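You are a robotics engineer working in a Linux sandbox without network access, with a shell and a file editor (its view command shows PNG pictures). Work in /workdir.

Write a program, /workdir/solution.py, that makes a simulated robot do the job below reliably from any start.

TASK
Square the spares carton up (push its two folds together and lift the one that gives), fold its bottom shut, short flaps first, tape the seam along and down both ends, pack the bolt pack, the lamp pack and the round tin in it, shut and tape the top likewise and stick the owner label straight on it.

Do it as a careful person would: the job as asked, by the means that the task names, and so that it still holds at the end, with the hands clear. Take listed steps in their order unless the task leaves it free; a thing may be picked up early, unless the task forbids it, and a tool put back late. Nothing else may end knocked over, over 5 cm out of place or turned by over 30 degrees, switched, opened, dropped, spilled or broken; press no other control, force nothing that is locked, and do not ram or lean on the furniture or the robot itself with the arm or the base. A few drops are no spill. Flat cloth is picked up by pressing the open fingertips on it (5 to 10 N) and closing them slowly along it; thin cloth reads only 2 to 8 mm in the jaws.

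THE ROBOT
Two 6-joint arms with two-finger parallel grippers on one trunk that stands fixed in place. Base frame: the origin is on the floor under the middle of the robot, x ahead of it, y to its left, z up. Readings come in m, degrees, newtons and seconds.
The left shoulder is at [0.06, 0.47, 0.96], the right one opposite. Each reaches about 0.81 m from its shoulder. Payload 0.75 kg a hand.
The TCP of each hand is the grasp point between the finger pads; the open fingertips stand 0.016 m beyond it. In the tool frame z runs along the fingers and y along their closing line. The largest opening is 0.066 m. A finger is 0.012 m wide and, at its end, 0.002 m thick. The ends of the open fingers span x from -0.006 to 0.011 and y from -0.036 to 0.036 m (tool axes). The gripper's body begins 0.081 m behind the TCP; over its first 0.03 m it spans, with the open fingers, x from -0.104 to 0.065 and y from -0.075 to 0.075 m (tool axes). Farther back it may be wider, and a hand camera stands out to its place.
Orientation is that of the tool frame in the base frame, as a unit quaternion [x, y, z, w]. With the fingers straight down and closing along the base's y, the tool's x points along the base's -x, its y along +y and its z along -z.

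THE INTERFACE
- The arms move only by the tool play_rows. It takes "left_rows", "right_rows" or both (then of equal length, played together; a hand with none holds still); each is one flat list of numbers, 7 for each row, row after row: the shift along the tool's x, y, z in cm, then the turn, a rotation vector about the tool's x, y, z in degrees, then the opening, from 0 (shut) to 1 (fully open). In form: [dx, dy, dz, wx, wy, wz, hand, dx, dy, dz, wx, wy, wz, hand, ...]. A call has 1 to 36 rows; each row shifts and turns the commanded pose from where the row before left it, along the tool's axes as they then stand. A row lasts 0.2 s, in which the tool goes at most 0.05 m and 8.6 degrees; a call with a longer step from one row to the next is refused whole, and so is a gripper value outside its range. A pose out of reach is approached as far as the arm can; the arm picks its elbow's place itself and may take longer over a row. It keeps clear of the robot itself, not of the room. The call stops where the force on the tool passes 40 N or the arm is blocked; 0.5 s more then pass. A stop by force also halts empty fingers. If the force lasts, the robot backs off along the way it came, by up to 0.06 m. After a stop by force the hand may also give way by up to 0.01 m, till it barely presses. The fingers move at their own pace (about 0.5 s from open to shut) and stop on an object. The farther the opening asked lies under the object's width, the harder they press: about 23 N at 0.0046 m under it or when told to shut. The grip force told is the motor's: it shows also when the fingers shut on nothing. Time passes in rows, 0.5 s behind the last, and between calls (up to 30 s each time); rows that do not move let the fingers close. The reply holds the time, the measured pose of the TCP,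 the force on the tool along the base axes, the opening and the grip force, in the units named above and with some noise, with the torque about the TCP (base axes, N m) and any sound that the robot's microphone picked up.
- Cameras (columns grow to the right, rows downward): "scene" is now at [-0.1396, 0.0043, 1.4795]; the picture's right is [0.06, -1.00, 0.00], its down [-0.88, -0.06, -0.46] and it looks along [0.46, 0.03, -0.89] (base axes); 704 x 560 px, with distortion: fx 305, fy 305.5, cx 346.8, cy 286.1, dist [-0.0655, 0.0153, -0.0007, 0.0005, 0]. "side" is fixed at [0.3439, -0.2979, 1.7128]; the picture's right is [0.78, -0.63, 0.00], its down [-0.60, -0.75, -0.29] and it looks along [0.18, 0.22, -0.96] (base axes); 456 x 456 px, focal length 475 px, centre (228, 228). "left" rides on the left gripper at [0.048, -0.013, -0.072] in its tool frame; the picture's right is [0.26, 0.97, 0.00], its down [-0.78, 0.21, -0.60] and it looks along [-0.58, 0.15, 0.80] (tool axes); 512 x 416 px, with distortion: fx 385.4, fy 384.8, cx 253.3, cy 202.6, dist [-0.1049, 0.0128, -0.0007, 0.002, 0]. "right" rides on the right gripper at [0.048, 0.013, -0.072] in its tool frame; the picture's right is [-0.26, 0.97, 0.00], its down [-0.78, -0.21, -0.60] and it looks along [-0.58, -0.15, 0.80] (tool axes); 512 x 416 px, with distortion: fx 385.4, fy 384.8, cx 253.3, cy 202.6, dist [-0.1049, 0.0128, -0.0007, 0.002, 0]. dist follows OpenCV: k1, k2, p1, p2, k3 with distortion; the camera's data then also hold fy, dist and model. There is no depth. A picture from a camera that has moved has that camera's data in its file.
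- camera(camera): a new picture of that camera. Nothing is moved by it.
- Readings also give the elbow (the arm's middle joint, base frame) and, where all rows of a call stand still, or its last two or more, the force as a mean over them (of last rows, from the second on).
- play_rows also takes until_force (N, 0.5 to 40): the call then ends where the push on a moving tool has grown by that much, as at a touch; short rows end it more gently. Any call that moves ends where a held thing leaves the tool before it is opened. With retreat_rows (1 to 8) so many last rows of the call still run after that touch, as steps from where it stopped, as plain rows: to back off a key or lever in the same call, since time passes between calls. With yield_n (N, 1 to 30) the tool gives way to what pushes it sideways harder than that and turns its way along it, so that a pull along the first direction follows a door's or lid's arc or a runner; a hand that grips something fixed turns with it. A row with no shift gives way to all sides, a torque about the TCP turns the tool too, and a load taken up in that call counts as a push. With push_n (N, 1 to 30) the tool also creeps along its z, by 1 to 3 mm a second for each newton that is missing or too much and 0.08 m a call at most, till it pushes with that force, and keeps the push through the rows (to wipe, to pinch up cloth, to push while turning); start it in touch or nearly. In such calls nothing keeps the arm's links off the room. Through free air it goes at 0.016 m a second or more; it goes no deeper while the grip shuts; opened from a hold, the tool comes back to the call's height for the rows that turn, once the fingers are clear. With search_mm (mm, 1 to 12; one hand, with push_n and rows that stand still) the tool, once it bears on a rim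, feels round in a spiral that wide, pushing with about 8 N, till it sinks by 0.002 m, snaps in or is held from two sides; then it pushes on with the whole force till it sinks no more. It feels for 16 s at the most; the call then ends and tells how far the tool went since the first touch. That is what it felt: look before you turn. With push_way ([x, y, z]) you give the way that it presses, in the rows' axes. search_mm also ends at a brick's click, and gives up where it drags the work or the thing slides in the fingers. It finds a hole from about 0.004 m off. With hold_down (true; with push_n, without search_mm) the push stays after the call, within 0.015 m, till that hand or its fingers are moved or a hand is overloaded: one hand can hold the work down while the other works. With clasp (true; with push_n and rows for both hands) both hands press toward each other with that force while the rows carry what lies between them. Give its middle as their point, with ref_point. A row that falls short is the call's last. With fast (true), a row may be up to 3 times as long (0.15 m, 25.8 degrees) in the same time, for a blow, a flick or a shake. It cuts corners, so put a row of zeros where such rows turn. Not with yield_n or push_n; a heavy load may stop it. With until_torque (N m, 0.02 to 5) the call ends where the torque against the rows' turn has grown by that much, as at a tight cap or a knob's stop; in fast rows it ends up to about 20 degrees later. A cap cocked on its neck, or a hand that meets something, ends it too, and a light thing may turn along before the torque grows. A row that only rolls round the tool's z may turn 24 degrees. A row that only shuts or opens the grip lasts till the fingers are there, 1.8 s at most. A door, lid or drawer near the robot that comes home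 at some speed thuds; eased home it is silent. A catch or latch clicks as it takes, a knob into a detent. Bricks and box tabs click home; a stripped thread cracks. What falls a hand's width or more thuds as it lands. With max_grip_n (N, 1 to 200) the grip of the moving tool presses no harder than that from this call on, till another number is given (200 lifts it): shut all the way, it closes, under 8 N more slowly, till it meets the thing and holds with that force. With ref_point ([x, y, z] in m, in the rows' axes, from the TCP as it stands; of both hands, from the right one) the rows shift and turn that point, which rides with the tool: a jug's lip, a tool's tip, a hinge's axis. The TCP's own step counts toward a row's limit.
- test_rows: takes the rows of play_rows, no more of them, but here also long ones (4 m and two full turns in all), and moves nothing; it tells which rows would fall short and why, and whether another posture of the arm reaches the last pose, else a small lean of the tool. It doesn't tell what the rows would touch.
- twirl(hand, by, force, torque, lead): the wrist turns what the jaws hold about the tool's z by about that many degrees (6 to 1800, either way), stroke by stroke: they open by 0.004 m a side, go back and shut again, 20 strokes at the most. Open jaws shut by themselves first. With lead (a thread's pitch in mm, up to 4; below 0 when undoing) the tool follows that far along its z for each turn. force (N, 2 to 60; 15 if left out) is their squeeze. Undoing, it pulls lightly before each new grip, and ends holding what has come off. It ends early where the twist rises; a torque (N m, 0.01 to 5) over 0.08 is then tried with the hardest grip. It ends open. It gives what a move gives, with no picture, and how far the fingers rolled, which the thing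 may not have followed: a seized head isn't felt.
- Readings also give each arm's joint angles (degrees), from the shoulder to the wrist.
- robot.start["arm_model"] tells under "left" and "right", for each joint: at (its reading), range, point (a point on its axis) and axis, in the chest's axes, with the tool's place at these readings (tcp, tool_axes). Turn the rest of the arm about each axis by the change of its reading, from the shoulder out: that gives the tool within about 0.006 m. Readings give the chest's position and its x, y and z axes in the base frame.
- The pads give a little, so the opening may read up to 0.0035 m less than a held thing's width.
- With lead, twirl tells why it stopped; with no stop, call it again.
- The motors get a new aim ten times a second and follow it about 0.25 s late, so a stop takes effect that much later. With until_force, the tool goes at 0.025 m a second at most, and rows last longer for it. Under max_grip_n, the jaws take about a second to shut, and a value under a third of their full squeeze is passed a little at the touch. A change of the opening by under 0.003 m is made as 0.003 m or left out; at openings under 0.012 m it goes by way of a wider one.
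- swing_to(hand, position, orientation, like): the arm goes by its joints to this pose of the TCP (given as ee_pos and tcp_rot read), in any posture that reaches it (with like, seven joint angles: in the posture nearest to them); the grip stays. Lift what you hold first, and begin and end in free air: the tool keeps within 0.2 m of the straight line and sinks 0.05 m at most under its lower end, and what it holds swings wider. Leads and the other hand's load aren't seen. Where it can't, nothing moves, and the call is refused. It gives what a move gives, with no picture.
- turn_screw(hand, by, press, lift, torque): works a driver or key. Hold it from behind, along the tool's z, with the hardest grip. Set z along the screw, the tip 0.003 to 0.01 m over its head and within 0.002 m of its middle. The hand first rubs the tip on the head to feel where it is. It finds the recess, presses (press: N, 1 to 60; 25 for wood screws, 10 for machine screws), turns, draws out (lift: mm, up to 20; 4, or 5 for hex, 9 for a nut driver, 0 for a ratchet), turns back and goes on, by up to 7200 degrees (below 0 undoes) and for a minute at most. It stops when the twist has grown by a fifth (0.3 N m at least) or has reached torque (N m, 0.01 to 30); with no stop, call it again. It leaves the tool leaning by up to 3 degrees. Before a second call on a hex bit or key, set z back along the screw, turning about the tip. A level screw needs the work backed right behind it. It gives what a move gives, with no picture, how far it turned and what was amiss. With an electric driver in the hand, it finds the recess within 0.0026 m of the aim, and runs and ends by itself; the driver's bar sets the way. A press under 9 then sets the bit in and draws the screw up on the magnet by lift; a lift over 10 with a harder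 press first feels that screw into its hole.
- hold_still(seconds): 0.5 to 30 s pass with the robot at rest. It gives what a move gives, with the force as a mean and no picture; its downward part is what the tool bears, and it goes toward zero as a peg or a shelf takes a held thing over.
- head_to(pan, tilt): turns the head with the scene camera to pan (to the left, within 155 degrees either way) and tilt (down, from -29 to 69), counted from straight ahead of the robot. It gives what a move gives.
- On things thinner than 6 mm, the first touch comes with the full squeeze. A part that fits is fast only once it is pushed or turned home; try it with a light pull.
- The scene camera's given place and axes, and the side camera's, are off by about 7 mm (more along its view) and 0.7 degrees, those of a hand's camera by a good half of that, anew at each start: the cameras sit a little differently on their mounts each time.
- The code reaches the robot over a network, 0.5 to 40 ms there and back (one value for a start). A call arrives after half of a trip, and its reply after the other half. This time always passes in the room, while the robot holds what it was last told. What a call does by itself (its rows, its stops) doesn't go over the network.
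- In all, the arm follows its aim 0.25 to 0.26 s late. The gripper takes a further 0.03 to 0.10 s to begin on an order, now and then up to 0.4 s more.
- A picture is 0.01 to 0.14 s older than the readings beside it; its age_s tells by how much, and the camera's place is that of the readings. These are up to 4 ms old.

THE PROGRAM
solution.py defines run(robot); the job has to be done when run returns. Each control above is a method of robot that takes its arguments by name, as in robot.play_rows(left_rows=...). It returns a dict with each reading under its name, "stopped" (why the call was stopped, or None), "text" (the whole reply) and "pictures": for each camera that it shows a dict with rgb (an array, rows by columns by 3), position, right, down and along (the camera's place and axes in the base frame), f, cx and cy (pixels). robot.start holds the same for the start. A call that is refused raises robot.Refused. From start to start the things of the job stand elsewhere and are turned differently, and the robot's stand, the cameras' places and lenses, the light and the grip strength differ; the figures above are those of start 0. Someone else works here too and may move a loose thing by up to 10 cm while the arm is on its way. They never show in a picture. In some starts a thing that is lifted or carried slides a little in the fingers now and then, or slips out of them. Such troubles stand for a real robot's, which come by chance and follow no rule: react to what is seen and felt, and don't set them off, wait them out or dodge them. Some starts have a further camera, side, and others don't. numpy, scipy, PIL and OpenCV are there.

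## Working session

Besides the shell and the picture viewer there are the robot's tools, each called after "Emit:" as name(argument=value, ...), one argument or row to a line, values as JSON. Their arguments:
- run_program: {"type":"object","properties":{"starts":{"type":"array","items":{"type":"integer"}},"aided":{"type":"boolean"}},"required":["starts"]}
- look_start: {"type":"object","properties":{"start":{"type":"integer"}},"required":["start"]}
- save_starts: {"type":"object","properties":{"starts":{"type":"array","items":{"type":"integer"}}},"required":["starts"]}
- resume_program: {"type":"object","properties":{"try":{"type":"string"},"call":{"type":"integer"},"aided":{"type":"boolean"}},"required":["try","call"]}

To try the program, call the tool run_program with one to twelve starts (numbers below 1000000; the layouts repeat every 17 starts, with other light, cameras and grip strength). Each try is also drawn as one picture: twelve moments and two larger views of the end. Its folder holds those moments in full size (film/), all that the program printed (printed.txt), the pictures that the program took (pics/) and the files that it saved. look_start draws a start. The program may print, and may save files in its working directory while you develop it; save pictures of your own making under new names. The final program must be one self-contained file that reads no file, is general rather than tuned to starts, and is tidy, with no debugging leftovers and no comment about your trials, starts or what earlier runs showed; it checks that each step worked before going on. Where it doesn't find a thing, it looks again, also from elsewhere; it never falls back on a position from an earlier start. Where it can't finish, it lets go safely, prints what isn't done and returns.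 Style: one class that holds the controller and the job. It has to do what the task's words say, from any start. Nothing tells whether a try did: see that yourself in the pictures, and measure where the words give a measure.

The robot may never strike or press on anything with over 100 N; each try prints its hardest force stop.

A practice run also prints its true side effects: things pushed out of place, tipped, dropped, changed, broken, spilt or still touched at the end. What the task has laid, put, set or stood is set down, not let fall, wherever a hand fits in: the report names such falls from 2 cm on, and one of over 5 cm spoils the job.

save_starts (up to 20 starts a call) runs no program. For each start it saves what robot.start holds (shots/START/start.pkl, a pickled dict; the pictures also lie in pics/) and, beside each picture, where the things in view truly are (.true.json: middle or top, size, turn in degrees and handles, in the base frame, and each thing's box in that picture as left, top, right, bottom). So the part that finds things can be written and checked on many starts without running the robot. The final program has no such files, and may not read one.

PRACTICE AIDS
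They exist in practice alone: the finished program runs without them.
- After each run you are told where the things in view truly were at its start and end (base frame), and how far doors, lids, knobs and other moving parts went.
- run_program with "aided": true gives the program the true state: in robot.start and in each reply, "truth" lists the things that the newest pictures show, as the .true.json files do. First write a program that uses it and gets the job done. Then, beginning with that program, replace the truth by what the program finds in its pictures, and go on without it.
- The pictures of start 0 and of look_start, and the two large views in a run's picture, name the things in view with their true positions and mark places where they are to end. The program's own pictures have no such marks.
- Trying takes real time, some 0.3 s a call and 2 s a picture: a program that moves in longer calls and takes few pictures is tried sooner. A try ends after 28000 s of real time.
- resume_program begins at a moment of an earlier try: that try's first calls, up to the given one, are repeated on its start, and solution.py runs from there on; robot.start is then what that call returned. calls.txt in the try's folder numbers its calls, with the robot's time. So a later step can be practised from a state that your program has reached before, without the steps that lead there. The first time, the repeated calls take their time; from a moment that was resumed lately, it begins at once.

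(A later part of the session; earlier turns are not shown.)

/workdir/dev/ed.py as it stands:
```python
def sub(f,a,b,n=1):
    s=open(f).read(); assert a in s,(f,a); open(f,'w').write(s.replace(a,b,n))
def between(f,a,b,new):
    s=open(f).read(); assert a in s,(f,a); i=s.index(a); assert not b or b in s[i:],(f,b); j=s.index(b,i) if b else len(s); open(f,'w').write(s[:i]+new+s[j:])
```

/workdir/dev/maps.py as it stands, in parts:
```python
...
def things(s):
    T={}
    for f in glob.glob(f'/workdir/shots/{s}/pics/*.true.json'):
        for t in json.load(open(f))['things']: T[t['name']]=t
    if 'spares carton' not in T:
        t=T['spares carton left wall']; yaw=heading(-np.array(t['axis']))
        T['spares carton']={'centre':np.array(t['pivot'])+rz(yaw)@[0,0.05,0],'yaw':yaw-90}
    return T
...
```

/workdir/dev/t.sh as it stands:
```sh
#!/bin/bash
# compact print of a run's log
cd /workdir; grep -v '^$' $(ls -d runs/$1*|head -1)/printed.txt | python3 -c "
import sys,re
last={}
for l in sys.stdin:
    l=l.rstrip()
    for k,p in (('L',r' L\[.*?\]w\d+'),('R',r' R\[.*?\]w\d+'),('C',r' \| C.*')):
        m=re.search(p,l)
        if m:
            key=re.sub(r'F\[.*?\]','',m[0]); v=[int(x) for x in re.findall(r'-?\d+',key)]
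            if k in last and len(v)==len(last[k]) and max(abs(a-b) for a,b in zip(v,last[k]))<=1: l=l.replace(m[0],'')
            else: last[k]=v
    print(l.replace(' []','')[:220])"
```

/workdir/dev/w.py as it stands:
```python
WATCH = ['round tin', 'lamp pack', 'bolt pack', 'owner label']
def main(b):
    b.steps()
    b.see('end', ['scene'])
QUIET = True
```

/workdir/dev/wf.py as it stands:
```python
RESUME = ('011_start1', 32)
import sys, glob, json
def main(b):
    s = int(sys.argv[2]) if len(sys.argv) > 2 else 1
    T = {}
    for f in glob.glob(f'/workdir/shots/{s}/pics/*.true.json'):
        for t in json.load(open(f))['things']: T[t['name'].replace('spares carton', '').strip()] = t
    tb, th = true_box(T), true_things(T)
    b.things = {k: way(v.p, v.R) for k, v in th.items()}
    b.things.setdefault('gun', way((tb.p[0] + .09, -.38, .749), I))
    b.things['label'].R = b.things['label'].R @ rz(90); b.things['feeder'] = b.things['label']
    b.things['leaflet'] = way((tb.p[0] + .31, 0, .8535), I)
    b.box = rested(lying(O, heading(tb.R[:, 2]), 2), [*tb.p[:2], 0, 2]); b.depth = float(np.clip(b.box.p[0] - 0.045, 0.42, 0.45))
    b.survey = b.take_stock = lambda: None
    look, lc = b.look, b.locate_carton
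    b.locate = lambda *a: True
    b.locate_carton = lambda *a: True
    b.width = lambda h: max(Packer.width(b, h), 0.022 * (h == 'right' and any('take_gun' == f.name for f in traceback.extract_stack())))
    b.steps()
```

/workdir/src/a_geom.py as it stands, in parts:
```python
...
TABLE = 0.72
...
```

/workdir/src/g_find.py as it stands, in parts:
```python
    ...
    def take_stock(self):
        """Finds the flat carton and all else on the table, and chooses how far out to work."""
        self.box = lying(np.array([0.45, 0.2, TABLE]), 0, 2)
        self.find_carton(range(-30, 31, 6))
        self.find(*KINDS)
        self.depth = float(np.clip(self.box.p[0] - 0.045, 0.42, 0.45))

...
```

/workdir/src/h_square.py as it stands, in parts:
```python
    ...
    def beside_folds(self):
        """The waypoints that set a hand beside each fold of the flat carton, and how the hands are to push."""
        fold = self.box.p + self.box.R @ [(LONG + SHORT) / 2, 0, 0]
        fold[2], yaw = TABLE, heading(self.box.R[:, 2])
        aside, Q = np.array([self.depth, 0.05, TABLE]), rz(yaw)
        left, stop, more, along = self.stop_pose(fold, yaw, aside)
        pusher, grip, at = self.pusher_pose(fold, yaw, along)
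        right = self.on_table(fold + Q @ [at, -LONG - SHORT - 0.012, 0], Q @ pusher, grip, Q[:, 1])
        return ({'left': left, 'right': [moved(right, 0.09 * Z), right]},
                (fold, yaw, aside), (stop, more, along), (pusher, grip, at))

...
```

```bash
cd /workdir && sed -i 's/^    b.steps()/    b.miss = lambda h: np.zeros(3)\n    b.steps()/' dev/wf.py && ./mk dev/wf.py; timeout 550 python3 dev/fake.py q 1 2>&1 | grep -v "^chose" | sed 's/chose [a-z]* room//g' | tr '\n' '|' | cut -c1-5000
```

```text
38 pushed, 39 gave, 40 55, 42 square, 45 seen, 47 seen,  -0.0026 cost 0.0045|51 scooped, 52 pinched, 53 hangs, 54 stands, 57 seen,  0.0150 cost 0.0000|61 pinched, 65 seen, 68 folded,  0.0100 cost 0.0012|73 squeezed,  0.0150 cost 0.0015|79 pinched, 84 held,  0.0150 cost 0.0009|86 folded,  0.0150 cost 0.0000|89 folded, 92 astride,  0.0150 cost 0.0004|98 gripped,   gun in hand [-53. -17.  -4.   5.] q 0.00|101 in hand, 102 [-0.151 -0.058 10.   ], 103 [-0.136 -0.002 12.   ], 104 [ -0.104   0.012 -12.   ], 105 [ -0.035   0.012 -12.   ], 107 [ 0.116  0.012 15.   ], 108 [ 0.143 -0.009 55.   ], 109 [ 0.136 -0.01  55.   ], 110 [ 0.136 -0.007 55.   ], 111 [ 0.136 -0.012 55.   ], 112 [ 0.136 -0.006 55.   ], 113 [ 0.136 -0.053 52.   ], 114 [ 0.136 -0.057 45.   ], 115 [ 0.136 -0.057 40.   ], 116 [ 0.138 -0.057 35.   ], 117 [ 0.14  -0.057 30.   ], 118 [ 0.186  0.04  20.   ],  0.0150 cost 0.0004|125 seen,  0.0300 cost 0.0000|  tape {'the seam': 0.0, 'the near end': 0.0, 'the far end': 0.0}|130 roll, 131 roll, 132 roll, 133 roll, 134 roll, 135 roll, 136 roll, 137 roll, 138 seen,  0.0150 cost 0.0015|142 pinched, 147 seen,  0.0150 cost 0.0009|152 gripped, 153 lifted, 156 down, 157 set, 159 out, 162 seen,  0.0150 cost 0.0019|167 gripped, 168 lifted, 170 down, 171 set, 173 out,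 176 seen,  0.0150 cost 0.0017|181 gripped, 182 lifted, 184 down, 185 set, 187 out, 190 seen, 193 folded,  0.0100 cost 0.0012|198 squeezed,  0.0150 cost 0.0015|204 pinched, 209 held,  0.0150 cost 0.0009|211 folded,  0.0150 cost 0.0000|214 folded, 217 astride,  0.0150 cost 0.0004|223 gripped,   gun in hand [-53. -17.  -4.   5.] q 0.00|226 in hand, 227 [-0.151 -0.058 10.   ], 228 [-0.136 -0.002 12.   ], 229 [ -0.104   0.012 -12.   ], 230 [ -0.035   0.012 -12.   ], 232 [ 0.116  0.012 15.   ], 233 [ 0.143 -0.009 55.   ], 234 [ 0.136 -0.01  55.   ], 235 [ 0.136 -0.007 55.   ], 236 [ 0.136 -0.012 55.   ], 237 [ 0.136 -0.006 55.   ], 238 [ 0.136 -0.053 52.   ], 239 [ 0.136 -0.057 45.   ], 240 [ 0.136 -0.057 40.   ], 241 [ 0.138 -0.057 35.   ], 242 [ 0.14  -0.057 30.   ], 243 [ 0.186  0.04  20.   ],  0.0150 cost 0.0004|250 seen,  0.0300 cost 0.0000|  tape {'the seam': 0.0, 'the near end': 0.0, 'the far end': 0.0}|261 above, 262 touch, 263 laid, 265 pressed, 266 open, 267 off, |robot time 556 cpu 19|least room between the arms [(106, 0.002), (231, 0.002), (267, -0.001)] palm {(49, 'r', 13): -3, (50, 'r', 13): 4, (67, 'l', 4): 0, (67, 'r', 6): 0, (68, 'l', 4): 3, (68, 'r', 6): 3, (83, 'r', 5): 0, (85, 'l', 7): -2, (88, 'r', 5): 1, (91, 'l', 7): 1, (170, 'r', 5): 2, (171, 'r', 5): 2, (183, 'l', 5): 5, (184, 'l', 5): -2, (185, 'l', 5): -2, (192, 'l', 4): 0, (192, 'r', 6): 0, (193, 'l', 4): 3, (193, 'r', 6): 3, (208, 'r', 5): 0, (210, 'l', 7): -2, (213, 'r', 5): 1, (216, 'l', 7): 1, (266, 'l', 13): 6}|
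```

```bash
cd /workdir && python3 - <<'E'
exec(open('dev/ed.py').read())
sub('src/h_square.py',"np.array([self.depth, 0.05, TABLE])","np.array([0.445, 0.05, TABLE])")
sub('src/g_find.py',"np.clip(self.box.p[0] - 0.045, 0.42, 0.45)","np.clip(self.things['leaflet'].p[0] - 0.25, 0.42, 0.45)")
E
./mk dev/w.py
```

```text
(no output)
```

Emit:
run_program(
  starts=[1,2,4,6],
  aided=true,
)

```text
start 1: the program ran to its end; ended at 431 s after 245 calls; force stops 2, the hardest at 60 N; side effects: spares carton left top is still touched; spares carton right top is still touched; spares carton back top is still touched; picture: runs/066_start1/film.png
truly, at the start (base frame, m): spares carton middle [0.445, 0.05, 0.722], turned -90.0 degrees; bolt pack middle [0.424, 0.384, 0.737], turned -80.0 degrees; spares carton inside top [0.4, 0.05, 0.808], turned -90.0 degrees; lamp pack middle [0.333, -0.32, 0.74], turned -93.0 degrees; round tin middle [0.318, 0.305, 0.735], turned -167.0 degrees; owner label middle [0.485, 0.265, 0.795], turned -90.0 degrees; spares carton back bottom flap middle [0.351, -0.12, 0.732], turned to 0.0 degrees (shut 90.0, open 0.0); label feeder middle [0.511, 0.265, 0.757], turned -90.0 degrees; spares carton left bottom flap middle [0.355, 0.085, 0.729], turned to 0.0 degrees (shut 90.0, open 0.0); spares carton left wall middle [0.445, 0.085, 0.729], turned to 2.0 degrees (shut 90.0, open 0.0); spares carton front bottom flap middle [0.351, 0.05, 0.722], turned to 0.0 degrees (shut 90.0, open 0.0); spares carton back wall middle [0.445, -0.12, 0.732], turned to 178.0 degrees (shut 90.0, open 0.0); spares carton left top flap middle [0.535, 0.085, 0.729], turned to 0.0 degrees (shut 90.0, open 0.0); spares carton front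 top flap middle [0.539, 0.05, 0.722], turned to 0.0 degrees (shut 90.0, open 0.0); spares carton back top flap middle [0.539, -0.12, 0.732], turned to 0.0 degrees (shut 90.0, open 0.0)
truly, at the end (base frame, m): spares carton middle [0.328, 0.002, 0.772], turned 91.0 degrees; bolt pack middle [0.455, 0.017, 0.741], turned 1.0 degrees; lamp pack middle [0.39, -0.303, 0.74], turned -91.0 degrees; round tin middle [0.426, -0.087, 0.743], turned 44.0 degrees; owner label middle [0.485, 0.265, 0.795], turned -90.0 degrees; spares carton left top flap middle [0.415, -0.081, 0.794], turned to 125.6 degrees (shut 90.0, open 0.0); spares carton right top flap middle [0.416, 0.085, 0.816], turned to 94.1 degrees (shut 90.0, open 0.0); spares carton left wall middle [0.416, -0.116, 0.772], turned to 87.8 degrees (shut 90.0, open 0.0); spares carton left bottom flap middle [0.414, -0.073, 0.726], turned to 89.9 degrees (shut 90.0, open 0.0); spares carton right wall middle [0.414, 0.128, 0.772], turned to 87.8 degrees (shut 90.0, open 0.0); spares carton back top flap middle [0.509, 0.01, 0.866], turned to -8.7 degrees (shut 90.0, open 0.0); spares carton back wall middle [0.502, 0.01, 0.772], turned to 92.2 degrees (shut 90.0, open 0.0); spares carton right bottom flap middle [0.416, 0.085, 0.726], turned to 89.9 degrees (shut 90.0, open 0.0); spares carton back bottom flap middle [0.459, 0.01, 0.722], turned to 90.2 degrees (shut 90.0, open 0.0); spares carton front bottom flap middle [0.372, 0.002, 0.722], turned to 90.2 degrees (shut 90.0, open 0.0); spares carton front top flap middle [0.329, 0.002, 0.866], turned to 0.0 degrees (shut 90.0, open 0.0)
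truly, parts that move: spares carton back bottom flap turns from 90 (shut) to 0 (open) degrees: 0 at the start, -10.7 to 90.3 on the way, 90.2 at the end; spares carton left bottom flap turns from 90 (shut) to 0 (open) degrees: 0 at the start, 0 to 169.1 on the way, 89.9 at the end; spares carton left wall turns from 90 (shut) to 0 (open) degrees: 2 at the start, 2 to 99.6 on the way, 87.8 at the end; spares carton front bottom flap turns from 90 (shut) to 0 (open) degrees: 0 at the start, -0.1 to 90.4 on the way, 90.2 at the end; spares carton back wall turns from 90 (shut) to 0 (open) degrees: 178 at the start, 80.4 to 178 on the way, 92.2 at the end; spares carton left top flap turns from 90 (shut) to 0 (open) degrees: 0 at the start, -1.9 to 125.6 on the way, 125.6 at the end; spares carton front top flap turns from 90 (shut) to 0 (open) degrees: 0 at the start, -0.3 to 5.3 on the way, 0 at the end; spares carton back top flap turns from 90 (shut) to 0 (open) degrees: 0 at the start, -8.7 to 2.3 on the way, -8.7 at the end

start 2: the program ran to its end; ended at 95 s after 75 calls; force stops 1, the hardest at 40 N; side effects: none; picture: runs/066_start2/film.png
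truly, at the start (base frame, m): spares carton middle [0.495, 0.05, 0.722], turned -90.0 degrees; bolt pack middle [0.512, 0.404, 0.737], turned 94.0 degrees; spares carton inside top [0.45, 0.05, 0.808], turned -90.0 degrees; lamp pack middle [0.359, -0.394, 0.74], turned -92.0 degrees; round tin middle [0.366, 0.248, 0.735], turned -16.0 degrees; owner label middle [0.535, 0.265, 0.795], turned -90.0 degrees; spares carton back bottom flap middle [0.401, -0.12, 0.732], turned to 0.0 degrees (shut 90.0, open 0.0); spares carton front bottom flap middle [0.401, 0.05, 0.722], turned to 0.0 degrees (shut 90.0, open 0.0); spares carton left bottom flap middle [0.405, 0.085, 0.729], turned to 0.0 degrees (shut 90.0, open 0.0); spares carton back wall middle [0.495, -0.12, 0.732], turned to 178.0 degrees (shut 90.0, open 0.0); spares carton left wall middle [0.495, 0.085, 0.729], turned to 2.0 degrees (shut 90.0, open 0.0); spares carton back top flap middle [0.589, -0.12, 0.732], turned to 0.0 degrees (shut 90.0, open 0.0); label feeder middle [0.561, 0.265, 0.757], turned -90.0 degrees; spares carton front top flap middle [0.589, 0.05, 0.722], turned to 0.0 degrees (shut 90.0, open 0.0); spares carton left top flap middle [0.585, 0.085, 0.729], turned to 0.0 degrees (shut 90.0, open 0.0)
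truly, at the end (base frame, m): spares carton middle [0.505, 0.085, 0.722], turned -94.0 degrees; bolt pack middle [0.512, 0.404, 0.737], turned 94.0 degrees; spares carton inside top [0.461, 0.088, 0.809], turned -94.0 degrees; lamp pack middle [0.359, -0.394, 0.74], turned -92.0 degrees; round tin middle [0.366, 0.248, 0.735], turned -16.0 degrees; owner label middle [0.535, 0.265, 0.795], turned -90.0 degrees; label feeder middle [0.561, 0.265, 0.757], turned -90.0 degrees; spares carton left wall middle [0.508, 0.12, 0.729], turned to 2.0 degrees (shut 90.0, open 0.0); spares carton left bottom flap middle [0.418, 0.127, 0.729], turned to 0.0 degrees (shut 90.0, open 0.0); red tape gun middle [0.569, -0.371, 0.749], turned 10.0 degrees; spares carton right wall middle [0.491, -0.119, 0.725], turned to 2.0 degrees (shut 90.0, open 0.0); spares carton left top flap middle [0.597, 0.114, 0.729], turned to 0.0 degrees (shut 90.0, open 0.0); spares carton front bottom flap middle [0.411, 0.092, 0.722], turned to 0.0 degrees (shut 90.0, open 0.0); spares carton right bottom flap middle [0.401, -0.113, 0.725], turned to -0.0 degrees (shut 90.0, open 0.0); spares carton back wall middle [0.493, -0.084, 0.732], turned to 178.0 degrees (shut 90.0, open 0.0); spares carton right top flap middle [0.581, -0.125, 0.725], turned to -0.0 degrees (shut 90.0, open 0.0)
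truly, parts that move: spares carton back bottom flap turns from 90 (shut) to 0 (open) degrees: 0 at the start, 0 to 0.2 on the way, 0.2 at the end; spares carton front bottom flap turns from 90 (shut) to 0 (open) degrees: 0 at the start, 0 to 0 on the way, 0 at the end; spares carton left bottom flap turns from 90 (shut) to 0 (open) degrees: 0 at the start, 0 to 0 on the way, 0 at the end; spares carton back wall turns from 90 (shut) to 0 (open) degrees: 178 at the start, 178 to 178 on the way, 178 at the end; spares carton left wall turns from 90 (shut) to 0 (open) degrees: 2 at the start, 2 to 2 on the way, 2 at the end; spares carton back top flap turns from 90 (shut) to 0 (open) degrees: 0 at the start, 0 to 0 on the way, 0 at the end; spares carton front top flap turns from 90 (shut) to 0 (open) degrees: 0 at the start, 0 to 0 on the way, 0 at the end; spares carton left top flap turns from 90 (shut) to 0 (open) degrees: 0 at the start, 0 to 0 on the way, 0 at the end

start 4: the program ran to its end; ended at 614 s after 317 calls; force stops 1, the hardest at 43 N; side effects: none; picture: runs/066_start4/film.png
truly, at the start (base frame, m): spares carton middle [0.472, 0.027, 0.722], turned -96.0 degrees; bolt pack middle [0.464, 0.27, 0.737], turned -111.0 degrees; spares carton inside top [0.428, 0.032, 0.808], turned -96.0 degrees; lamp pack middle [0.375, -0.337, 0.74], turned -84.0 degrees; round tin middle [0.466, 0.425, 0.735], turned -114.0 degrees; owner label middle [0.61, 0.249, 0.795], turned -96.0 degrees; spares carton left bottom flap middle [0.387, 0.072, 0.729], turned to 0.0 degrees (shut 90.0, open 0.0); spares carton left wall middle [0.476, 0.062, 0.729], turned to 2.0 degrees (shut 90.0, open 0.0); spares carton front bottom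 flap middle [0.379, 0.037, 0.722], turned to 0.0 degrees (shut 90.0, open 0.0); label feeder middle [0.635, 0.247, 0.757], turned -96.0 degrees; spares carton back bottom flap middle [0.361, -0.132, 0.732], turned to 0.0 degrees (shut 90.0, open 0.0); spares carton right bottom flap middle [0.361, -0.167, 0.725], turned to -0.0 degrees (shut 90.0, open 0.0); spares carton left top flap middle [0.565, 0.052, 0.729], turned to 0.0 degrees (shut 90.0, open 0.0); spares carton back wall middle [0.454, -0.142, 0.732], turned to 178.0 degrees (shut 90.0, open 0.0); spares carton front top flap middle [0.566, 0.017, 0.722], turned to 0.0 degrees (shut 90.0, open 0.0); spares carton back top flap middle [0.547, -0.152, 0.732], turned to 0.0 degrees (shut 90.0, open 0.0)
truly, at the end (base frame, m): spares carton middle [0.411, -0.138, 0.772], turned 158.0 degrees; bolt pack middle [0.444, -0.012, 0.743], turned -111.0 degrees; spares carton inside top [0.443, -0.057, 0.728], turned 158.0 degrees; lamp pack middle [0.49, -0.043, 0.747], turned 68.0 degrees; round tin middle [0.528, -0.084, 0.743], turned -156.0 degrees; owner label middle [0.428, -0.093, 0.825], turned -111.0 degrees; red tape gun middle [0.557, -0.397, 0.749], turned -26.0 degrees
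truly, parts that move: spares carton left bottom flap turns from 90 (shut) to 0 (open) degrees: 0 at the start, -0.3 to 171.8 on the way, 89.7 at the end; spares carton left wall turns from 90 (shut) to 0 (open) degrees: 2 at the start, 2 to 96.3 on the way, 87.9 at the end; spares carton front bottom flap turns from 90 (shut) to 0 (open) degrees: 0 at the start, -1 to 90.3 on the way, 90 at the end; spares carton back bottom flap turns from 90 (shut) to 0 (open) degrees: 0 at the start, -14 to 90.3 on the way, 90 at the end; spares carton right bottom flap turns from 90 (shut) to 0 (open) degrees: -0 at the start, -0.7 to 127 on the way, 89.7 at the end; spares carton left top flap turns from 90 (shut) to 0 (open) degrees: 0 at the start, -1.9 to 126.1 on the way, 90 at the end; spares carton back wall turns from 90 (shut) to 0 (open) degrees: 178 at the start, 83.7 to 178 on the way, 92.1 at the end; spares carton front top flap turns from 90 (shut) to 0 (open) degrees: 0 at the start, -0.7 to 90.3 on the way, 90.3 at the end

start 6: the program ran to its end; ended at 210 s after 124 calls; force stops 0; side effects: spares carton is still touched; spares carton back is still touched; spares carton back bottom is still touched; spares carton right bottom is still touched; spares carton front bottom is still touched; picture: runs/066_start6/film.png
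truly, at the start (base frame, m): bolt pack middle [0.365, 0.253, 0.737], turned 127.0 degrees; spares carton inside top [0.33, 0.042, 0.808], turned -81.0 degrees; lamp pack middle [0.275, -0.311, 0.74], turned -100.0 degrees; round tin middle [0.381, 0.454, 0.735], turned 113.0 degrees; owner label middle [0.472, 0.293, 0.795], turned -91.0 degrees; spares carton back bottom flap middle [0.307, -0.133, 0.732], turned to 0.0 degrees (shut 90.0, open 0.0); spares carton back wall middle [0.4, -0.119, 0.732], turned to 178.0 degrees (shut 90.0, open 0.0); spares carton front bottom flap middle [0.281, 0.035, 0.722], turned to 0.0 degrees (shut 90.0, open 0.0); spares carton back top flap middle [0.492, -0.104, 0.732], turned to 0.0 degrees (shut 90.0, open 0.0); spares carton left bottom flap middle [0.28, 0.07, 0.729], turned to 0.0 degrees (shut 90.0, open 0.0); spares carton left wall middle [0.369, 0.084, 0.729], turned to 2.0 degrees (shut 90.0, open 0.0); spares carton front top flap middle [0.467, 0.063, 0.722], turned to 0.0 degrees (shut 90.0, open 0.0); spares carton left top flap middle [0.457, 0.098, 0.729], turned to 0.0 degrees (shut 90.0, open 0.0); label feeder middle [0.498, 0.293, 0.757], turned -91.0 degrees; leaflet middle [0.715, 0.005, 0.853], turned -84.0 degrees; red tape gun middle [0.488, -0.413, 0.749], turned 3.0 degrees
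truly, at the end (base frame, m): spares carton middle [0.387, -0.128, 0.857], turned -28.0 degrees; bolt pack middle [0.365, 0.269, 0.737], turned 127.0 degrees; spares carton inside top [0.429, -0.051, 0.901], turned -28.0 degrees; lamp pack middle [0.261, -0.349, 0.74], turned -93.0 degrees; round tin middle [0.381, 0.454, 0.735], turned 113.0 degrees; owner label middle [0.472, 0.293, 0.795], turned -91.0 degrees; spares carton back bottom flap middle [0.459, -0.009, 0.932], turned to 55.2 degrees (shut 90.0, open 0.0); spares carton right bottom flap middle [0.501, -0.089, 0.902], turned to 91.2 degrees (shut 90.0, open 0.0); spares carton front bottom flap middle [0.388, -0.128, 0.951], turned to 0.1 degrees (shut 90.0, open 0.0); spares carton back wall middle [0.475, 0.022, 0.857], turned to 92.3 degrees (shut 90.0, open 0.0); spares carton right wall middle [0.539, -0.111, 0.856], turned to 87.7 degrees (shut 90.0, open 0.0); spares carton left bottom flap middle [0.361, -0.017, 0.899], turned to 96.7 degrees (shut 90.0, open 0.0); spares carton front top flap middle [0.388, -0.125, 0.763], turned to 4.0 degrees (shut 90.0, open 0.0); spares carton right top flap middle [0.538, -0.11, 0.766], turned to 0.7 degrees (shut 90.0, open 0.0); spares carton back top flap middle [0.476, 0.024, 0.763], turned to -2.3 degrees (shut 90.0, open 0.0); spares carton left wall middle [0.324, 0.005, 0.857], turned to 87.7 degrees (shut 90.0, open 0.0)
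truly, parts that move: spares carton back bottom flap turns from 90 (shut) to 0 (open) degrees: 0 at the start, -14.5 to 55.2 on the way, 55.2 at the end; spares carton back wall turns from 90 (shut) to 0 (open) degrees: 178 at the start, 82.8 to 178 on the way, 92.3 at the end; spares carton front bottom flap turns from 90 (shut) to 0 (open) degrees: 0 at the start, -0.6 to 0.4 on the way, 0.1 at the end; spares carton back top flap turns from 90 (shut) to 0 (open) degrees: 0 at the start, -2.3 to 0.8 on the way, -2.3 at the end; spares carton left bottom flap turns from 90 (shut) to 0 (open) degrees: 0 at the start, -0.8 to 171.8 on the way, 96.7 at the end; spares carton left wall turns from 90 (shut) to 0 (open) degrees: 2 at the start, 2 to 97.2 on the way, 87.7 at the end; spares carton front top flap turns from 90 (shut) to 0 (open) degrees: 0 at the start, 0 to 4 on the way, 4 at the end; spares carton left top flap turns from 90 (shut) to 0 (open) degrees: 0 at the start, -2 to 0 on the way, -1.3 at the end
```

```bash
cd /workdir; sed -i 's|ls -d runs/$1\*|ls -d runs/$1*|' dev/t.sh; bash dev/t.sh 066_start4 | grep -v "^chose" | cut -c1-170
```

```text
  carton by scene: C[465 -58 726] h84 r0 t90 s2 q 0.89
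#32 seen L[293 474 1053]e[0 0 -2]F[5 -1 4]w66 R[296 -463 1060]e[0 0 0]F[3 2 3]w66 roun[466 425 735]y-114 lamp[375 -337 740]y-84 bolt[464 270 737]y-111 owne[610 249 795]y-
  leaflet by scene: [841.3  16.8  11.6] q 0.95
  gun by scene: [ 565.3 -377.5   -3.6] q 0.91
  label by scene: [610.  249.   -5.9] q 1.00
  bolt pack by scene: [464.5 270.3  67.9] q 0.73
  lamp pack by scene: [ 374.4 -336.4  -82.1] q 0.65
  round tin by scene: [467.2 425.3  -2. ] q 0.86
  carton by scene: C[465 -58 726] h84 r0 t90 s2 q 0.88
#42 pushed L[489 161 736]e[1 1 0]F[-1 20 8]w0 R[454 -266 744]e[4 3 4]F[-6 -22 2]w46 | C[465 -56 728] h84 r-0 t90 s2
#43 gave R[455 -263 768]e[5 3 4]F[0 -18 -4]w46 | C[467 -56 738] h85 r0 t90 s10
#44 55 L[489 161 736]e[1 -1 0]F[2 1 7]w0 R[461 -202 874]e[3 -3 3]F[-7 -8 2]w46 | C[470 -26 792] h84 r0 t90 s52
#46 square L[444 70 767]e[-1 1 0]F[7 -3 -7]w0 R[456 -200 910]e[3 -1 8]F[-5 -6 5]w46 | C[444 -73 828] h90 r9 t90 s96
  carton by scene: C[442 -74 764] h90 r0 t90 s28 q 0.91
#49 seen L[446 146 838]e[1 1 -1]F[0 0 -4]w0 R[453 -305 918]e[0 0 1]F[0 0 -4]w46 | C[445 -74 763] h90 r-0 t90 s27
  carton by scene: C[442 -74 764] h90 r0 t90 s28 q 0.91
#51 seen L[293 472 1055]e[-2 0 0]F[5 -1 4]w0 R[294 -471 1059]e[0 1 -1]F[5 2 2]w46
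  carton by scene: C[441 -73 764] h90 r0 t90 s28 q 0.93
#55 scooped L[291 473 1054]e[-3 1 -1]F[4 0 2]w0 R[350 -91 856]e[0 -1 1]F[0 1 -5]w66 | C[455 -73 778] h93 r0 t93 s36
#56 pinched R[353 -91 861]e[3 0 5]F[0 2 -2]w4 | C[461 -64 780] h89 r1 t115 s2 bb-14 ft2 lt-2
#57 hangs R[387 -57 1033]e[2 -1 0]F[-7 -7 -4]w2 | C[343 -45 892] h90 r-0 t6 s147 bb-5
#58 stands R[509 -58 992]e[4 -2 19]F[-9 -8 8]w2 | C[461 -43 858] h90 r-0 t3 s150 bb2 bt2
  carton by scene: C[455 -43 856] h89 r0 t0 s150 q 0.93
#61 seen R[506 -79 1020]e[1 -1 -8]F[-5 -3 -3]w40 | C[454 -43 856] h90 r-0 t0 s150
  carton by scene: C[455 -43 856] h89 r0 t0 s150 q 0.90
#68 pinched L[459 77 973]e[2 -2 1]F[-12 11 0]w2 R[452 -165 974]e[-1 -1 2]F[-3 -3 2]w2 | C[454 -41 857] h89 r0 t0 s149 bb-2
  carton by scene: C[440 -15 856] h90 r0 t0 s90 q 0.80
#72 seen L[442 108 1027]e[2 1 0]F[-11 10 -5]w40 R[442 -138 1027]e[2 -1 0]F[-8 -8 -4]w40 | C[439 -15 856] h90 r0 t0 s90 bb-2
  carton by scene: C[440 -15 856] h90 r0 t0 s90 q 0.82
#75 folded L[447 64 890]e[7 2 2]F[-5 7 4]w56 R[445 -94 890]e[5 -2 1]F[-5 -6 3]w56 | C[438 -16 856] h90 r0 t0 s90 bb-2 lb127 rb127
  carton by scene: C[438 -16 856] h90 r0 t0 s90 q 0.85
#80 squeezed L[452 104 897]e[0 -4 4]F[8 -9 1]w6 R[292 -472 1057]e[-2 0 -3]F[4 1 2]w56 | C[440 -18 858] h93 r-1 t1 s93 bb-2 lb172 rb64
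  carton by scene: C[443 -11 856] h90 r0 t0 s90 q 0.79
  carton by scene: C[443 -11 856] h91 r0 t0 s90 q 0.82
#86 pinched L[528 79 969]e[-2 0 -5]F[-12 8 -1]w2 R[356 -86 974]e[0 0 -2]F[-2 -3 2]w2 | C[442 -12 856] h91 r-0 t0 s91 bb-2 lb95 rb64
#91 held L[381 73 1027]e[-1 0 0]F[0 0 -4]w40 R[474 -148 920]e[1 3 7]F[4 4 12]w26 | C[445 -49 856] h155 r0 t0 s92 bb-2 lb95 rb91
#96 folded L[519 -10 904]e[0 1 -1]F[-7 10 17]w66 R[474 -150 919]e[1 1 6]F[1 0 10]w27 | C[442 -53 856] h155 r0 t0 s92 bb90 fb4 ft4 lb95 rb91
#99 folded L[521 -8 904]e[2 3 -1]F[-3 6 18]w66 R[466 -138 903]e[0 0 -1]F[-2 -4 17]w66 | C[443 -52 856] h156 r0 t0 s92 bb90 bt3 fb90 lb95 rb90
#102 astride L[410 -35 925]e[1 2 -1]F[-1 -1 28]w55 | C[444 -50 856] h156 r-0 t0 s92 bb90 fb90 lb95 rb90
  gun by right: [ 563.7 -376.5   -3. ] q 0.87
  carton by scene: C[443 -52 856] h156 r0 t0 s90 q 0.83
#111 gripped L[409 -36 926]e[0 0 -1]F[0 -1 26]w55 R[508 -392 743]e[-1 -2 -2]F[-7 -2 3]w22 | C[443 -52 856] h155 r0 t0 s92 bb90 bt2 fb90 ft2 lb95 rb90
  gun in hand [-60.4 -17.1  -7.8   5.2] q 0.72
#114 in hand R[584 -108 1150]e[-1 3 3]F[-9 -4 -6]w22
    roller [-163, -15, 41] grip [-55, -15, -8] pitch,twist [-0.8, 1.0] lean 14 M [0.15, -0.01, -0.12] w 0.0217 32.5
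#115 [-0.151 -0.058 10. ] R[582 -105 1056]e[0 0 0]F[1 0 0]w22
    roller [-154, 1, -53] grip [-55, -16, -7] pitch,twist [-0.3, 1.4] lean 12 M [0.1, -0.1, -0.17] w 0.0217 33.7
   #116 heard: rip
#116 [-0.136 -0.002 12. ] R[556 -91 1115]e[-5 6 3]F[-9 -5 -5]w22
    roller [-130, -6, 5] grip [-56, -15, -7] pitch,twist [0.4, 1.9] lean 13 M [0.12, -0.01, 0.05] w 0.0217 33.0
   #117 heard: rip
#117 [-0.104 0.012 -12. ] R[611 -120 1107]e[1 -2 -5]F[1 1 6]w22
    roller [-107, 3, 11] grip [-56, -15, -7] pitch,twist [-0.1, 1.0] lean -11 M [0.05, 0.01, -0.4] w 0.0217 32.5
   #118 heard: rip, rip
#118 [-0.035 0.012 -12. ] R[546 -91 1107]e[0 -1 -4]F[10 4 2]w22
    roller [-37, 2, 11] grip [-57, -16, -7] pitch,twist [0.1, 0.4] lean -11 M [-0.09, 0.06, -0.46] w 0.0217 33.0
   #120 heard: rip, rip, rip, rip
#120 [0.116 0.012 15. ] L[449 18 922]e[1 0 -2]F[-2 1 22]w0 R[323 9 1121]e[1 -1 -3]F[5 5 0]w22 | C[442 -53 856] h155 r0 t0 s92 bb90 fb90 ft2 lb95 rb90
    roller [117, 3, 11] grip [-57, -14, -7] pitch,twist [-0.2, 0.2] lean 15 M [-0.0, 0.11, -0.04] w 0.0217 32.8
#121 [0.143 -0.009 55. ] R[182 72 1043]e[0 0 0]F[1 1 0]w22
    roller [147, -1, -8] grip [-56, -14, -7] pitch,twist [0.1, 0.5] lean 55 M [-0.19, -0.03, -0.36] w 0.0217 33.1
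   #122 heard: rip
#122 [0.136 -0.01 55. ] R[192 67 1039]e[4 -2 -3]F[-4 9 -7]w22
    roller [136, 4, -12] grip [-56, -14, -7] pitch,twist [-0.7, -1.2] lean 55 M [0.22, -0.06, -0.81] w 0.022 33.2
   #123 heard: rip
#123 [0.136 -0.053 52. ] R[199 63 1007]e[4 -3 0]F[-5 3 1]w22
    roller [135, 9, -51] grip [-57, -14, -7] pitch,twist [-2.0, -1.8] lean 53 M [-0.15, -0.15, -0.82] w 0.022 33.2
#124 [0.136 -0.057 45. ] R[219 55 1019]e[6 -3 0]F[-2 10 -8]w22
    roller [135, 9, -56] grip [-57, -14, -7] pitch,twist [-2.3, -1.8] lean 45 M [0.16, -0.08, -0.72] w 0.0222 32.8
   #125 heard: snap
#125 [0.136 -0.057 40. ] R[230 50 1028]e[4 -2 0]F[-2 9 -9]w22
    roller [137, 7, -56] grip [-56, -13, -7] pitch,twist [-1.7, -2.1] lean 40 M [0.21, -0.02, -0.67] w 0.0222 32.9
#126 [0.186 0.04 20. ] R[242 45 1154]e[0 0 4]F[0 1 -8]w22
    roller [198, 5, 44] grip [-57, -13, -7] pitch,twist [-2.0, -2.3] lean 18 M [0.08, 0.12, -0.2] w 0.0222 33.2
  carton by scene: C[442 -46 856] h156 r0 t0 s91 q 0.93
#133 seen L[293 470 1054]e[-1 -2 -1]F[4 -1 3]w0 R[502 -388 820]e[0 2 -1]F[1 0 -4]w50 | C[442 -46 856] h156 r-0 t0 s92 bb90 fb90 lb95 rb90
  tape {'the seam': 1.0, 'the near end': 1.0, 'the far end': 0.45281052589416504}
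#138 roll L[457 62 868]e[-1 1 -1]F[7 11 1]w66 R[372 -129 870]e[0 0 0]F[-7 -15 1]w66
#139 roll L[500 50 892]e[-1 1 -1]F[-9 15 3]w66 R[483 -159 896]e[0 0 2]F[-6 -12 4]w66 | C[481 -54 865] h-12 r88 t88 s88 bb90 fb90 lb95 rb90
#140 roll L[502 64 872]e[0 0 0]F[9 -4 -5]w66 R[481 -172 871]e[0 2 0]F[6 3 -6]w66 | C[483 -54 843] h-95 r88 t90 s88 bb90 fb90 lb93 rb90
#141 roll L[460 69 872]e[1 1 1]F[7 -4 -6]w66 R[439 -170 873]e[0 0 1]F[5 1 -5]w66
#142 roll L[459 55 871]e[1 2 -1]F[-5 14 4]w66 R[443 -155 875]e[3 0 4]F[-2 -11 4]w66 | C[486 -53 845] h-95 r89 t90 s88 bb90 fb90 lb93 rb90
#143 roll L[474 51 826]e[-5 -1 -2]F[-9 15 3]w66 R[463 -159 831]e[2 -2 2]F[-6 -12 2]w66 | C[442 -52 791] h175 r-0 t1 s88 bb90 fb90 lb91 rb90
#144 roll L[480 63 809]e[0 0 0]F[8 -4 -6]w66 R[461 -168 810]e[1 1 1]F[6 2 -6]w66 | C[444 -52 772] h175 r0 t0 s88 bb90 fb90 lb91 rb90
#145 roll L[482 81 875]e[0 1 1]F[-1 1 -4]w66 R[461 -185 874]e[2 0 0]F[0 0 -4]w66 | C[444 -52 772] h174 r-0 t0 s88 bb90 fb90 lb91
  carton by scene: C[443 -51 772] h175 r0 t0 s90 q 0.77
#146 seen
  carton by scene: C[444 -51 772] h175 r0 t0 s90 q 0.74
#150 pinched L[364 43 889]e[-1 0 -2]F[-2 2 4]w2 R[507 -144 886]e[-3 0 -6]F[-4 -3 1]w2
  carton by scene: C[412  -1 772] h91 r0 t0 s90 q 0.89
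#155 seen L[293 473 1055]e[-1 1 0]F[5 -1 4]w40 R[292 -471 1059]e[-2 1 -1]F[4 1 3]w40 | C[410 2 772] h90 r0 t0 s88
  round tin by scene: [467.9 425.4   0.6] q 0.80
  round tin by left: [466.7 426.4   0.1] q 1.00
#163 gripped L[461 425 753]e[3 1 2]F[-3 0 2]w53 | C[410 1 772] h90 r-0 t0 s88 bb90 fb90 rb90
#165 lifted L[459 425 832]e[1 1 1]F[-2 -1 -5]w53 | C[410 1 772] h90 r-0 t0 s88 bb90 rb90 roun[465 425 815]y-116
#172 down L[414 -68 766]e[1 -1 1]F[-6 8 2]w53 R[291 -471 1058]e[-4 1 -3]F[1 2 0]w40 | C[410 2 772] h90 r-0 t0 s88 bb90 fb90 lb90 rb90 roun[416 -76 749]y140
#174 set L[415 -84 760]e[2 -3 3]F[-8 10 4]w53 | C[410 2 772] h90 r-0 t0 s88 bb90 fb90 lb90 rb90 roun[417 -91 743]y140
#177 out L[413 -67 890]e[0 0 2]F[0 0 -4]w61 | C[410 2 772] h90 r0 t0 s88 bb90 fb90 lb90 rb90
  carton by scene: C[412  -1 772] h91 r0 t0 s90 q 0.90
#180 seen L[297 471 1053]e[3 -1 -2]F[4 -1 3]w61 | C[410 2 772] h90 r0 t0 s88
  lamp pack by scene: [ 374.2 -336.6  -82.3] q 0.70
  lamp pack by right: [ 374.9 -337.4  -84.1] q 1.00
#186 gripped L[295 472 1052]e[1 0 -3]F[3 -1 1]w61 R[375 -340 758]e[0 0 -2]F[-2 0 1]w45 | C[410 2 772] h90 r0 t0 s88 bb90 fb90 lb90
#188 lifted R[375 -341 838]e[-1 -1 -2]F[-1 0 -6]w45 | C[410 2 772] h90 r0 t0 s88 bb90 fb90 lb90 lamp[374 -338 820]y-84
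#192 down R[439 -24 771]e[-1 0 -3]F[-3 -6 2]w45 | C[410 2 772] h90 r-0 t0 s88 bb90 fb90 lb90 rb90 lamp[437 -25 753]y1
#194 set R[440 -37 765]e[0 1 -1]F[-4 -5 3]w45 | C[410 2 772] h90 r-0 t0 s88 bb90 fb90 lb90 rb90 lamp[438 -37 747]y1
#197 out R[440 -23 898]e[0 1 0]F[2 1 -4]w52 | C[409 0 772] h90 r0 t0 s88 bb90 fb90 lb90 roun[416 -93 743]y139
  carton by scene: C[411  -2 772] h91 r0 t0 s89 q 0.89
#200 seen R[296 -471 1056]e[2 1 -4]F[4 1 2]w52 | C[410 0 772] h90 r-0 t0 s88
  bolt pack by scene: [464.6 270.1  67.9] q 0.67
  bolt pack by left: [463.3 271.1  69. ] q 1.00
#206 gripped L[462 267 752]e[0 0 -3]F[-5 2 2]w50 R[295 -472 1055]e[0 0 -5]F[4 2 1]w52 | C[409 0 772] h90 r-0 t0 s88 bb90 fb90 lb90 rb90
#208 lifted L[463 265 832]e[1 -2 -3]F[-1 0 -7]w50 | C[409 0 772] h90 r-0 t0 s88 bb90 fb90 lb90 rb90 bolt[465 269 817]y-111
#214 down L[440 28 772]e[2 1 3]F[-1 1 0]w50 | C[409 0 772] h90 r0 t0 s88 bb90 fb90 lb90 rb90 bolt[446 27 758]y-180
#216 set L[444 17 770]e[6 -1 8]F[-7 12 5]w50 | C[410 0 772] h90 r0 t0 s88 bb90 fb90 lb90 rb90 lamp[439 -42 747]y1 bolt[451 15 756]y-179
#219 out L[440 28 900]e[2 1 8]F[-1 0 -4]w56 | C[410 -2 772] h90 r0 t0 s88 bb90 fb90 rb90 roun[415 -95 743]y137 lamp[439 -45 747]y0 bolt[451 14 743]y-179
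  carton by scene: C[412  -4 772] h90 r0 t0 s89 q 0.90
#222 seen L[294 473 1055]e[0 1 0]F[4 -1 3]w56 | C[410 -2 772] h90 r0 t0 s88
  carton by scene: C[412  -4 772] h90 r0 t0 s89 q 0.91
#226 folded L[418 75 804]e[5 2 -1]F[-6 7 4]w56 R[416 -80 807]e[4 1 3]F[-5 -5 7]w56 | C[410 -2 772] h90 r0 t0 s88 bb90 fb90 lb90 lt126 rb90 rt126
  carton by scene: C[412  -4 772] h90 r0 t0 s89 q 0.98
#231 squeezed L[424 115 810]e[0 -5 2]F[5 -8 0]w6 R[292 -470 1058]e[-2 2 -2]F[3 1 3]w56 | C[408 -7 772] h90 r-0 t0 s88 bb90 fb90 lb90 lt64 rb90 rt172 roun[412 -99 743]y136
  carton by scene: C[411  -7 772] h90 r0 t0 s89 q 0.89
  carton by scene: C[411  -8 772] h90 r0 t0 s88 q 0.85
#239 pinched L[497 79 890]e[-1 -2 -1]F[0 -1 7]w2 R[321 -85 892]e[-4 0 0]F[2 4 7]w2 | C[408 -7 772] h90 r-0 t0 s88 bt-2 fb90 lb90 lt64 rb90 rt97
#244 held L[392 67 949]e[0 -1 3]F[0 1 -4]w40 R[471 -151 836]e[-3 1 7]F[0 -2 12]w26 | C[438 -53 772] h155 r0 t0 s88 bb90 fb90 lb90 lt91 rb90 rt97 roun[523 -87 743]y-159 la
#246 folded L[519 -11 820]e[0 0 -1]F[3 2 17]w66 | C[438 -54 772] h155 r0 t0 s88 bb90 bt90 fb90 lb90 lt91 rb90 rt97
   #250 stopped in row 18 (right hand): the force on the tool passed its limit at 43 N
#251 folded L[526 -5 820]e[7 6 -1]F[3 1 10]w66 R[471 -137 857]e[0 0 0]F[5 3 1]w66 | C[447 -49 772] h156 r0 t0 s88 bb90 bt90 fb90 ft53 lb90 lt90 rb90 rt97 roun[532 -82 743
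#254 astride L[422 -24 847]e[13 12 5]F[-9 20 31]w52 R[477 -146 857]e[6 -10 0]F[4 -1 1]w66 | C[446 -64 772] h161 r0 t0 s88 bb90 bt79 fb90 ft84 lt90 rb90 rt97 roun[535 -88 
  gun by right: [ 560.5 -399.8  -25.7] q 1.00
  gun by right: [ 559.7 -399.4  -25.8] q 1.00
  carton by scene: C[446 -64 772] h162 r0 t0 s90 q 0.71
#265 gripped R[504 -393 744]e[-1 -1 -1]F[-3 -1 4]w22 | C[447 -64 772] h161 r-0 t0 s88 bb90 bt79 fb90 ft84 lt90 rb90 rt97
  gun in hand [-60.  -17.   -6.5   3. ] q 0.63
#268 in hand R[593 -107 1064]e[0 2 2]F[-10 -3 -4]w22
    roller [-164, -11, 41] grip [-54, -15, -5] pitch,twist [-0.4, 1.5] lean 14 M [0.16, 0.0, -0.14] w 0.0217 32.7
#269 [-0.151 -0.058 10. ] R[590 -107 970]e[1 -1 -2]F[1 0 -1]w22
    roller [-157, 0, -54] grip [-54, -16, -5] pitch,twist [-0.2, 1.6] lean 12 M [0.12, -0.16, -0.17] w 0.0217 33.1
   #272 heard: rip, snap, rip
#272 [-0.136 -0.002 12. ] R[565 -93 1027]e[-4 5 0]F[-3 -2 -6]w22
    roller [-133, -8, 3] grip [-55, -16, -5] pitch,twist [1.0, 2.9] lean 13 M [0.16, -0.07, 0.1] w 0.0217 33.7
#273 [-0.104 0.012 -12. ] R[621 -118 1035]e[4 -3 8]F[-5 -2 7]w22
    roller [-105, -9, 26] grip [-55, -15, -5] pitch,twist [1.4, -0.2] lean -13 M [0.0, 0.21, -0.65] w 0.0217 32.7
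#274 [-0.035 0.012 -12. ] R[555 -97 1035]e[3 -4 8]F[8 1 5]w22
    roller [-35, -10, 25] grip [-56, -15, -6] pitch,twist [3.0, -0.8] lean -13 M [-0.08, -0.05, -0.65] w 0.0217 32.8
   #275 heard: snap
   #276 heard: rip, rip, rip, rip
#276 [0.116 0.012 15. ] L[444 8 838]e[1 1 -1]F[2 -3 17]w0 R[319 -15 1035]e[-2 0 -6]F[5 6 -6]w22 | C[443 -60 772] h158 r-0 t0 s88 bb90 bt90 fb90 ft90 lt90 rb90 rt97 roun[5
    roller [130, -5, 9] grip [-56, -15, -5] pitch,twist [2.5, -1.9] lean 12 M [-0.06, 0.12, -0.29] w 0.022 32.6
#277 [0.143 -0.009 55. ] R[173 32 964]e[-2 -1 4]F[-1 -6 0]w22 | C[443 -60 772] h158 r-0 t0 s88 bb90 bt90 fb90 ft90 lt90 rb90 rt97
    roller [154, -8, -10] grip [-56, -14, -5] pitch,twist [2.4, -2.0] lean 53 M [-0.16, -0.19, -0.28] w 0.022 33.2
   #278 heard: rip
#278 [0.136 -0.01 55. ] R[186 29 962]e[5 -2 4]F[-3 2 1]w22
    roller [138, -5, -10] grip [-57, -14, -5] pitch,twist [1.9, -2.4] lean 54 M [-0.01, -0.04, -0.82] w 0.0225 32.8
   #279 heard: rip
#279 [0.136 -0.053 52. ] R[193 26 926]e[4 -2 3]F[-5 -2 1]w22
    roller [140, -3, -54] grip [-56, -14, -4] pitch,twist [1.3, -3.7] lean 50 M [-0.13, -0.18, -0.75] w 0.0225 33.0
   #280 heard: snap, rip
#280 [0.136 -0.057 45. ] R[211 20 939]e[4 -2 5]F[-2 6 -11]w22
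    roller [139, -3, -55] grip [-57, -15, -5] pitch,twist [1.1, -3.2] lean 44 M [0.13, -0.01, -0.67] w 0.0225 32.7
   #281 heard: snap
#281 [0.186 0.04 20. ] R[238 11 1072]e[1 -1 6]F[0 0 -9]w22
    roller [201, -6, 46] grip [-57, -14, -5] pitch,twist [1.1, -3.6] lean 16 M [-0.0, 0.16, -0.11] w 0.0225 33.1
  carton by scene: C[440 -56 772] h158 r0 t0 s89 q 0.87
#288 seen L[293 471 1056]e[-1 -1 1]F[4 0 2]w0 R[498 -387 823]e[0 2 0]F[1 0 -4]w50 | C[440 -56 772] h159 r0 t0 s88 bb90 bt90 fb90 ft90 lb90 lt90 rb90 rt97 roun[528 -85 743
  tape {'the seam': 0.6694491505622864, 'the near end': 1.0, 'the far end': 1.0}
  label by scene: [609.9 249.   -5.9] q 1.00
  label by scene: [610.5 248.8  -5.7] q 1.00
#303 above L[394 -84 922]e[0 -1 0]F[-4 9 1]w0 R[295 -474 1057]e[1 -2 -3]F[2 -1 0]w66 | C[440 -56 772] h158 r-0 t0 s88 bb90 bt90 fb90 ft90 lt90 rb90 rt97 owne[438 -100 890
#304 touch L[394 -84 892]e[0 -1 0]F[0 -1 2]w0 | C[440 -56 772] h158 r-0 t0 s88 bb90 bt90 fb90 ft90 lt90 rb90 rt97 owne[439 -100 859]y-111
#305 laid L[377 -74 845]e[2 1 1]F[2 -3 2]w0 | C[440 -56 772] h158 r-0 t0 s88 bb90 bt90 fb90 ft90 lb90 lt90 rb90 rt97 owne[430 -94 835]y-111
#307 pressed L[376 -74 842]e[2 1 -2]F[4 -4 0]w0 R[452 -104 845]e[-1 1 2]F[2 0 23]w30 | C[440 -56 772] h158 r-0 t0 s88 bt90 fb90 ft90 lb90 lt90 rb90 rt97
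#308 open L[377 -74 842]e[2 1 -2]F[0 -1 -1]w12 | C[440 -56 772] h158 r-0 t0 s88 bt90 fb90 ft90 lb90 lt90 rb90 rt97 owne[428 -94 830]y-111
#309 off L[330 -57 876]e[2 0 2]F[4 -9 -5]w12 | C[440 -56 772] h158 r0 t0 s88 bb90 bt90 fb90 ft90 lb90 lt90 rt97 owne[428 -94 826]y-111
#317 end L[291 472 1054]e[-3 0 -1]F[1 0 -1]w12 R[295 -469 1060]e[0 3 0]F[5 0 2]w30
```

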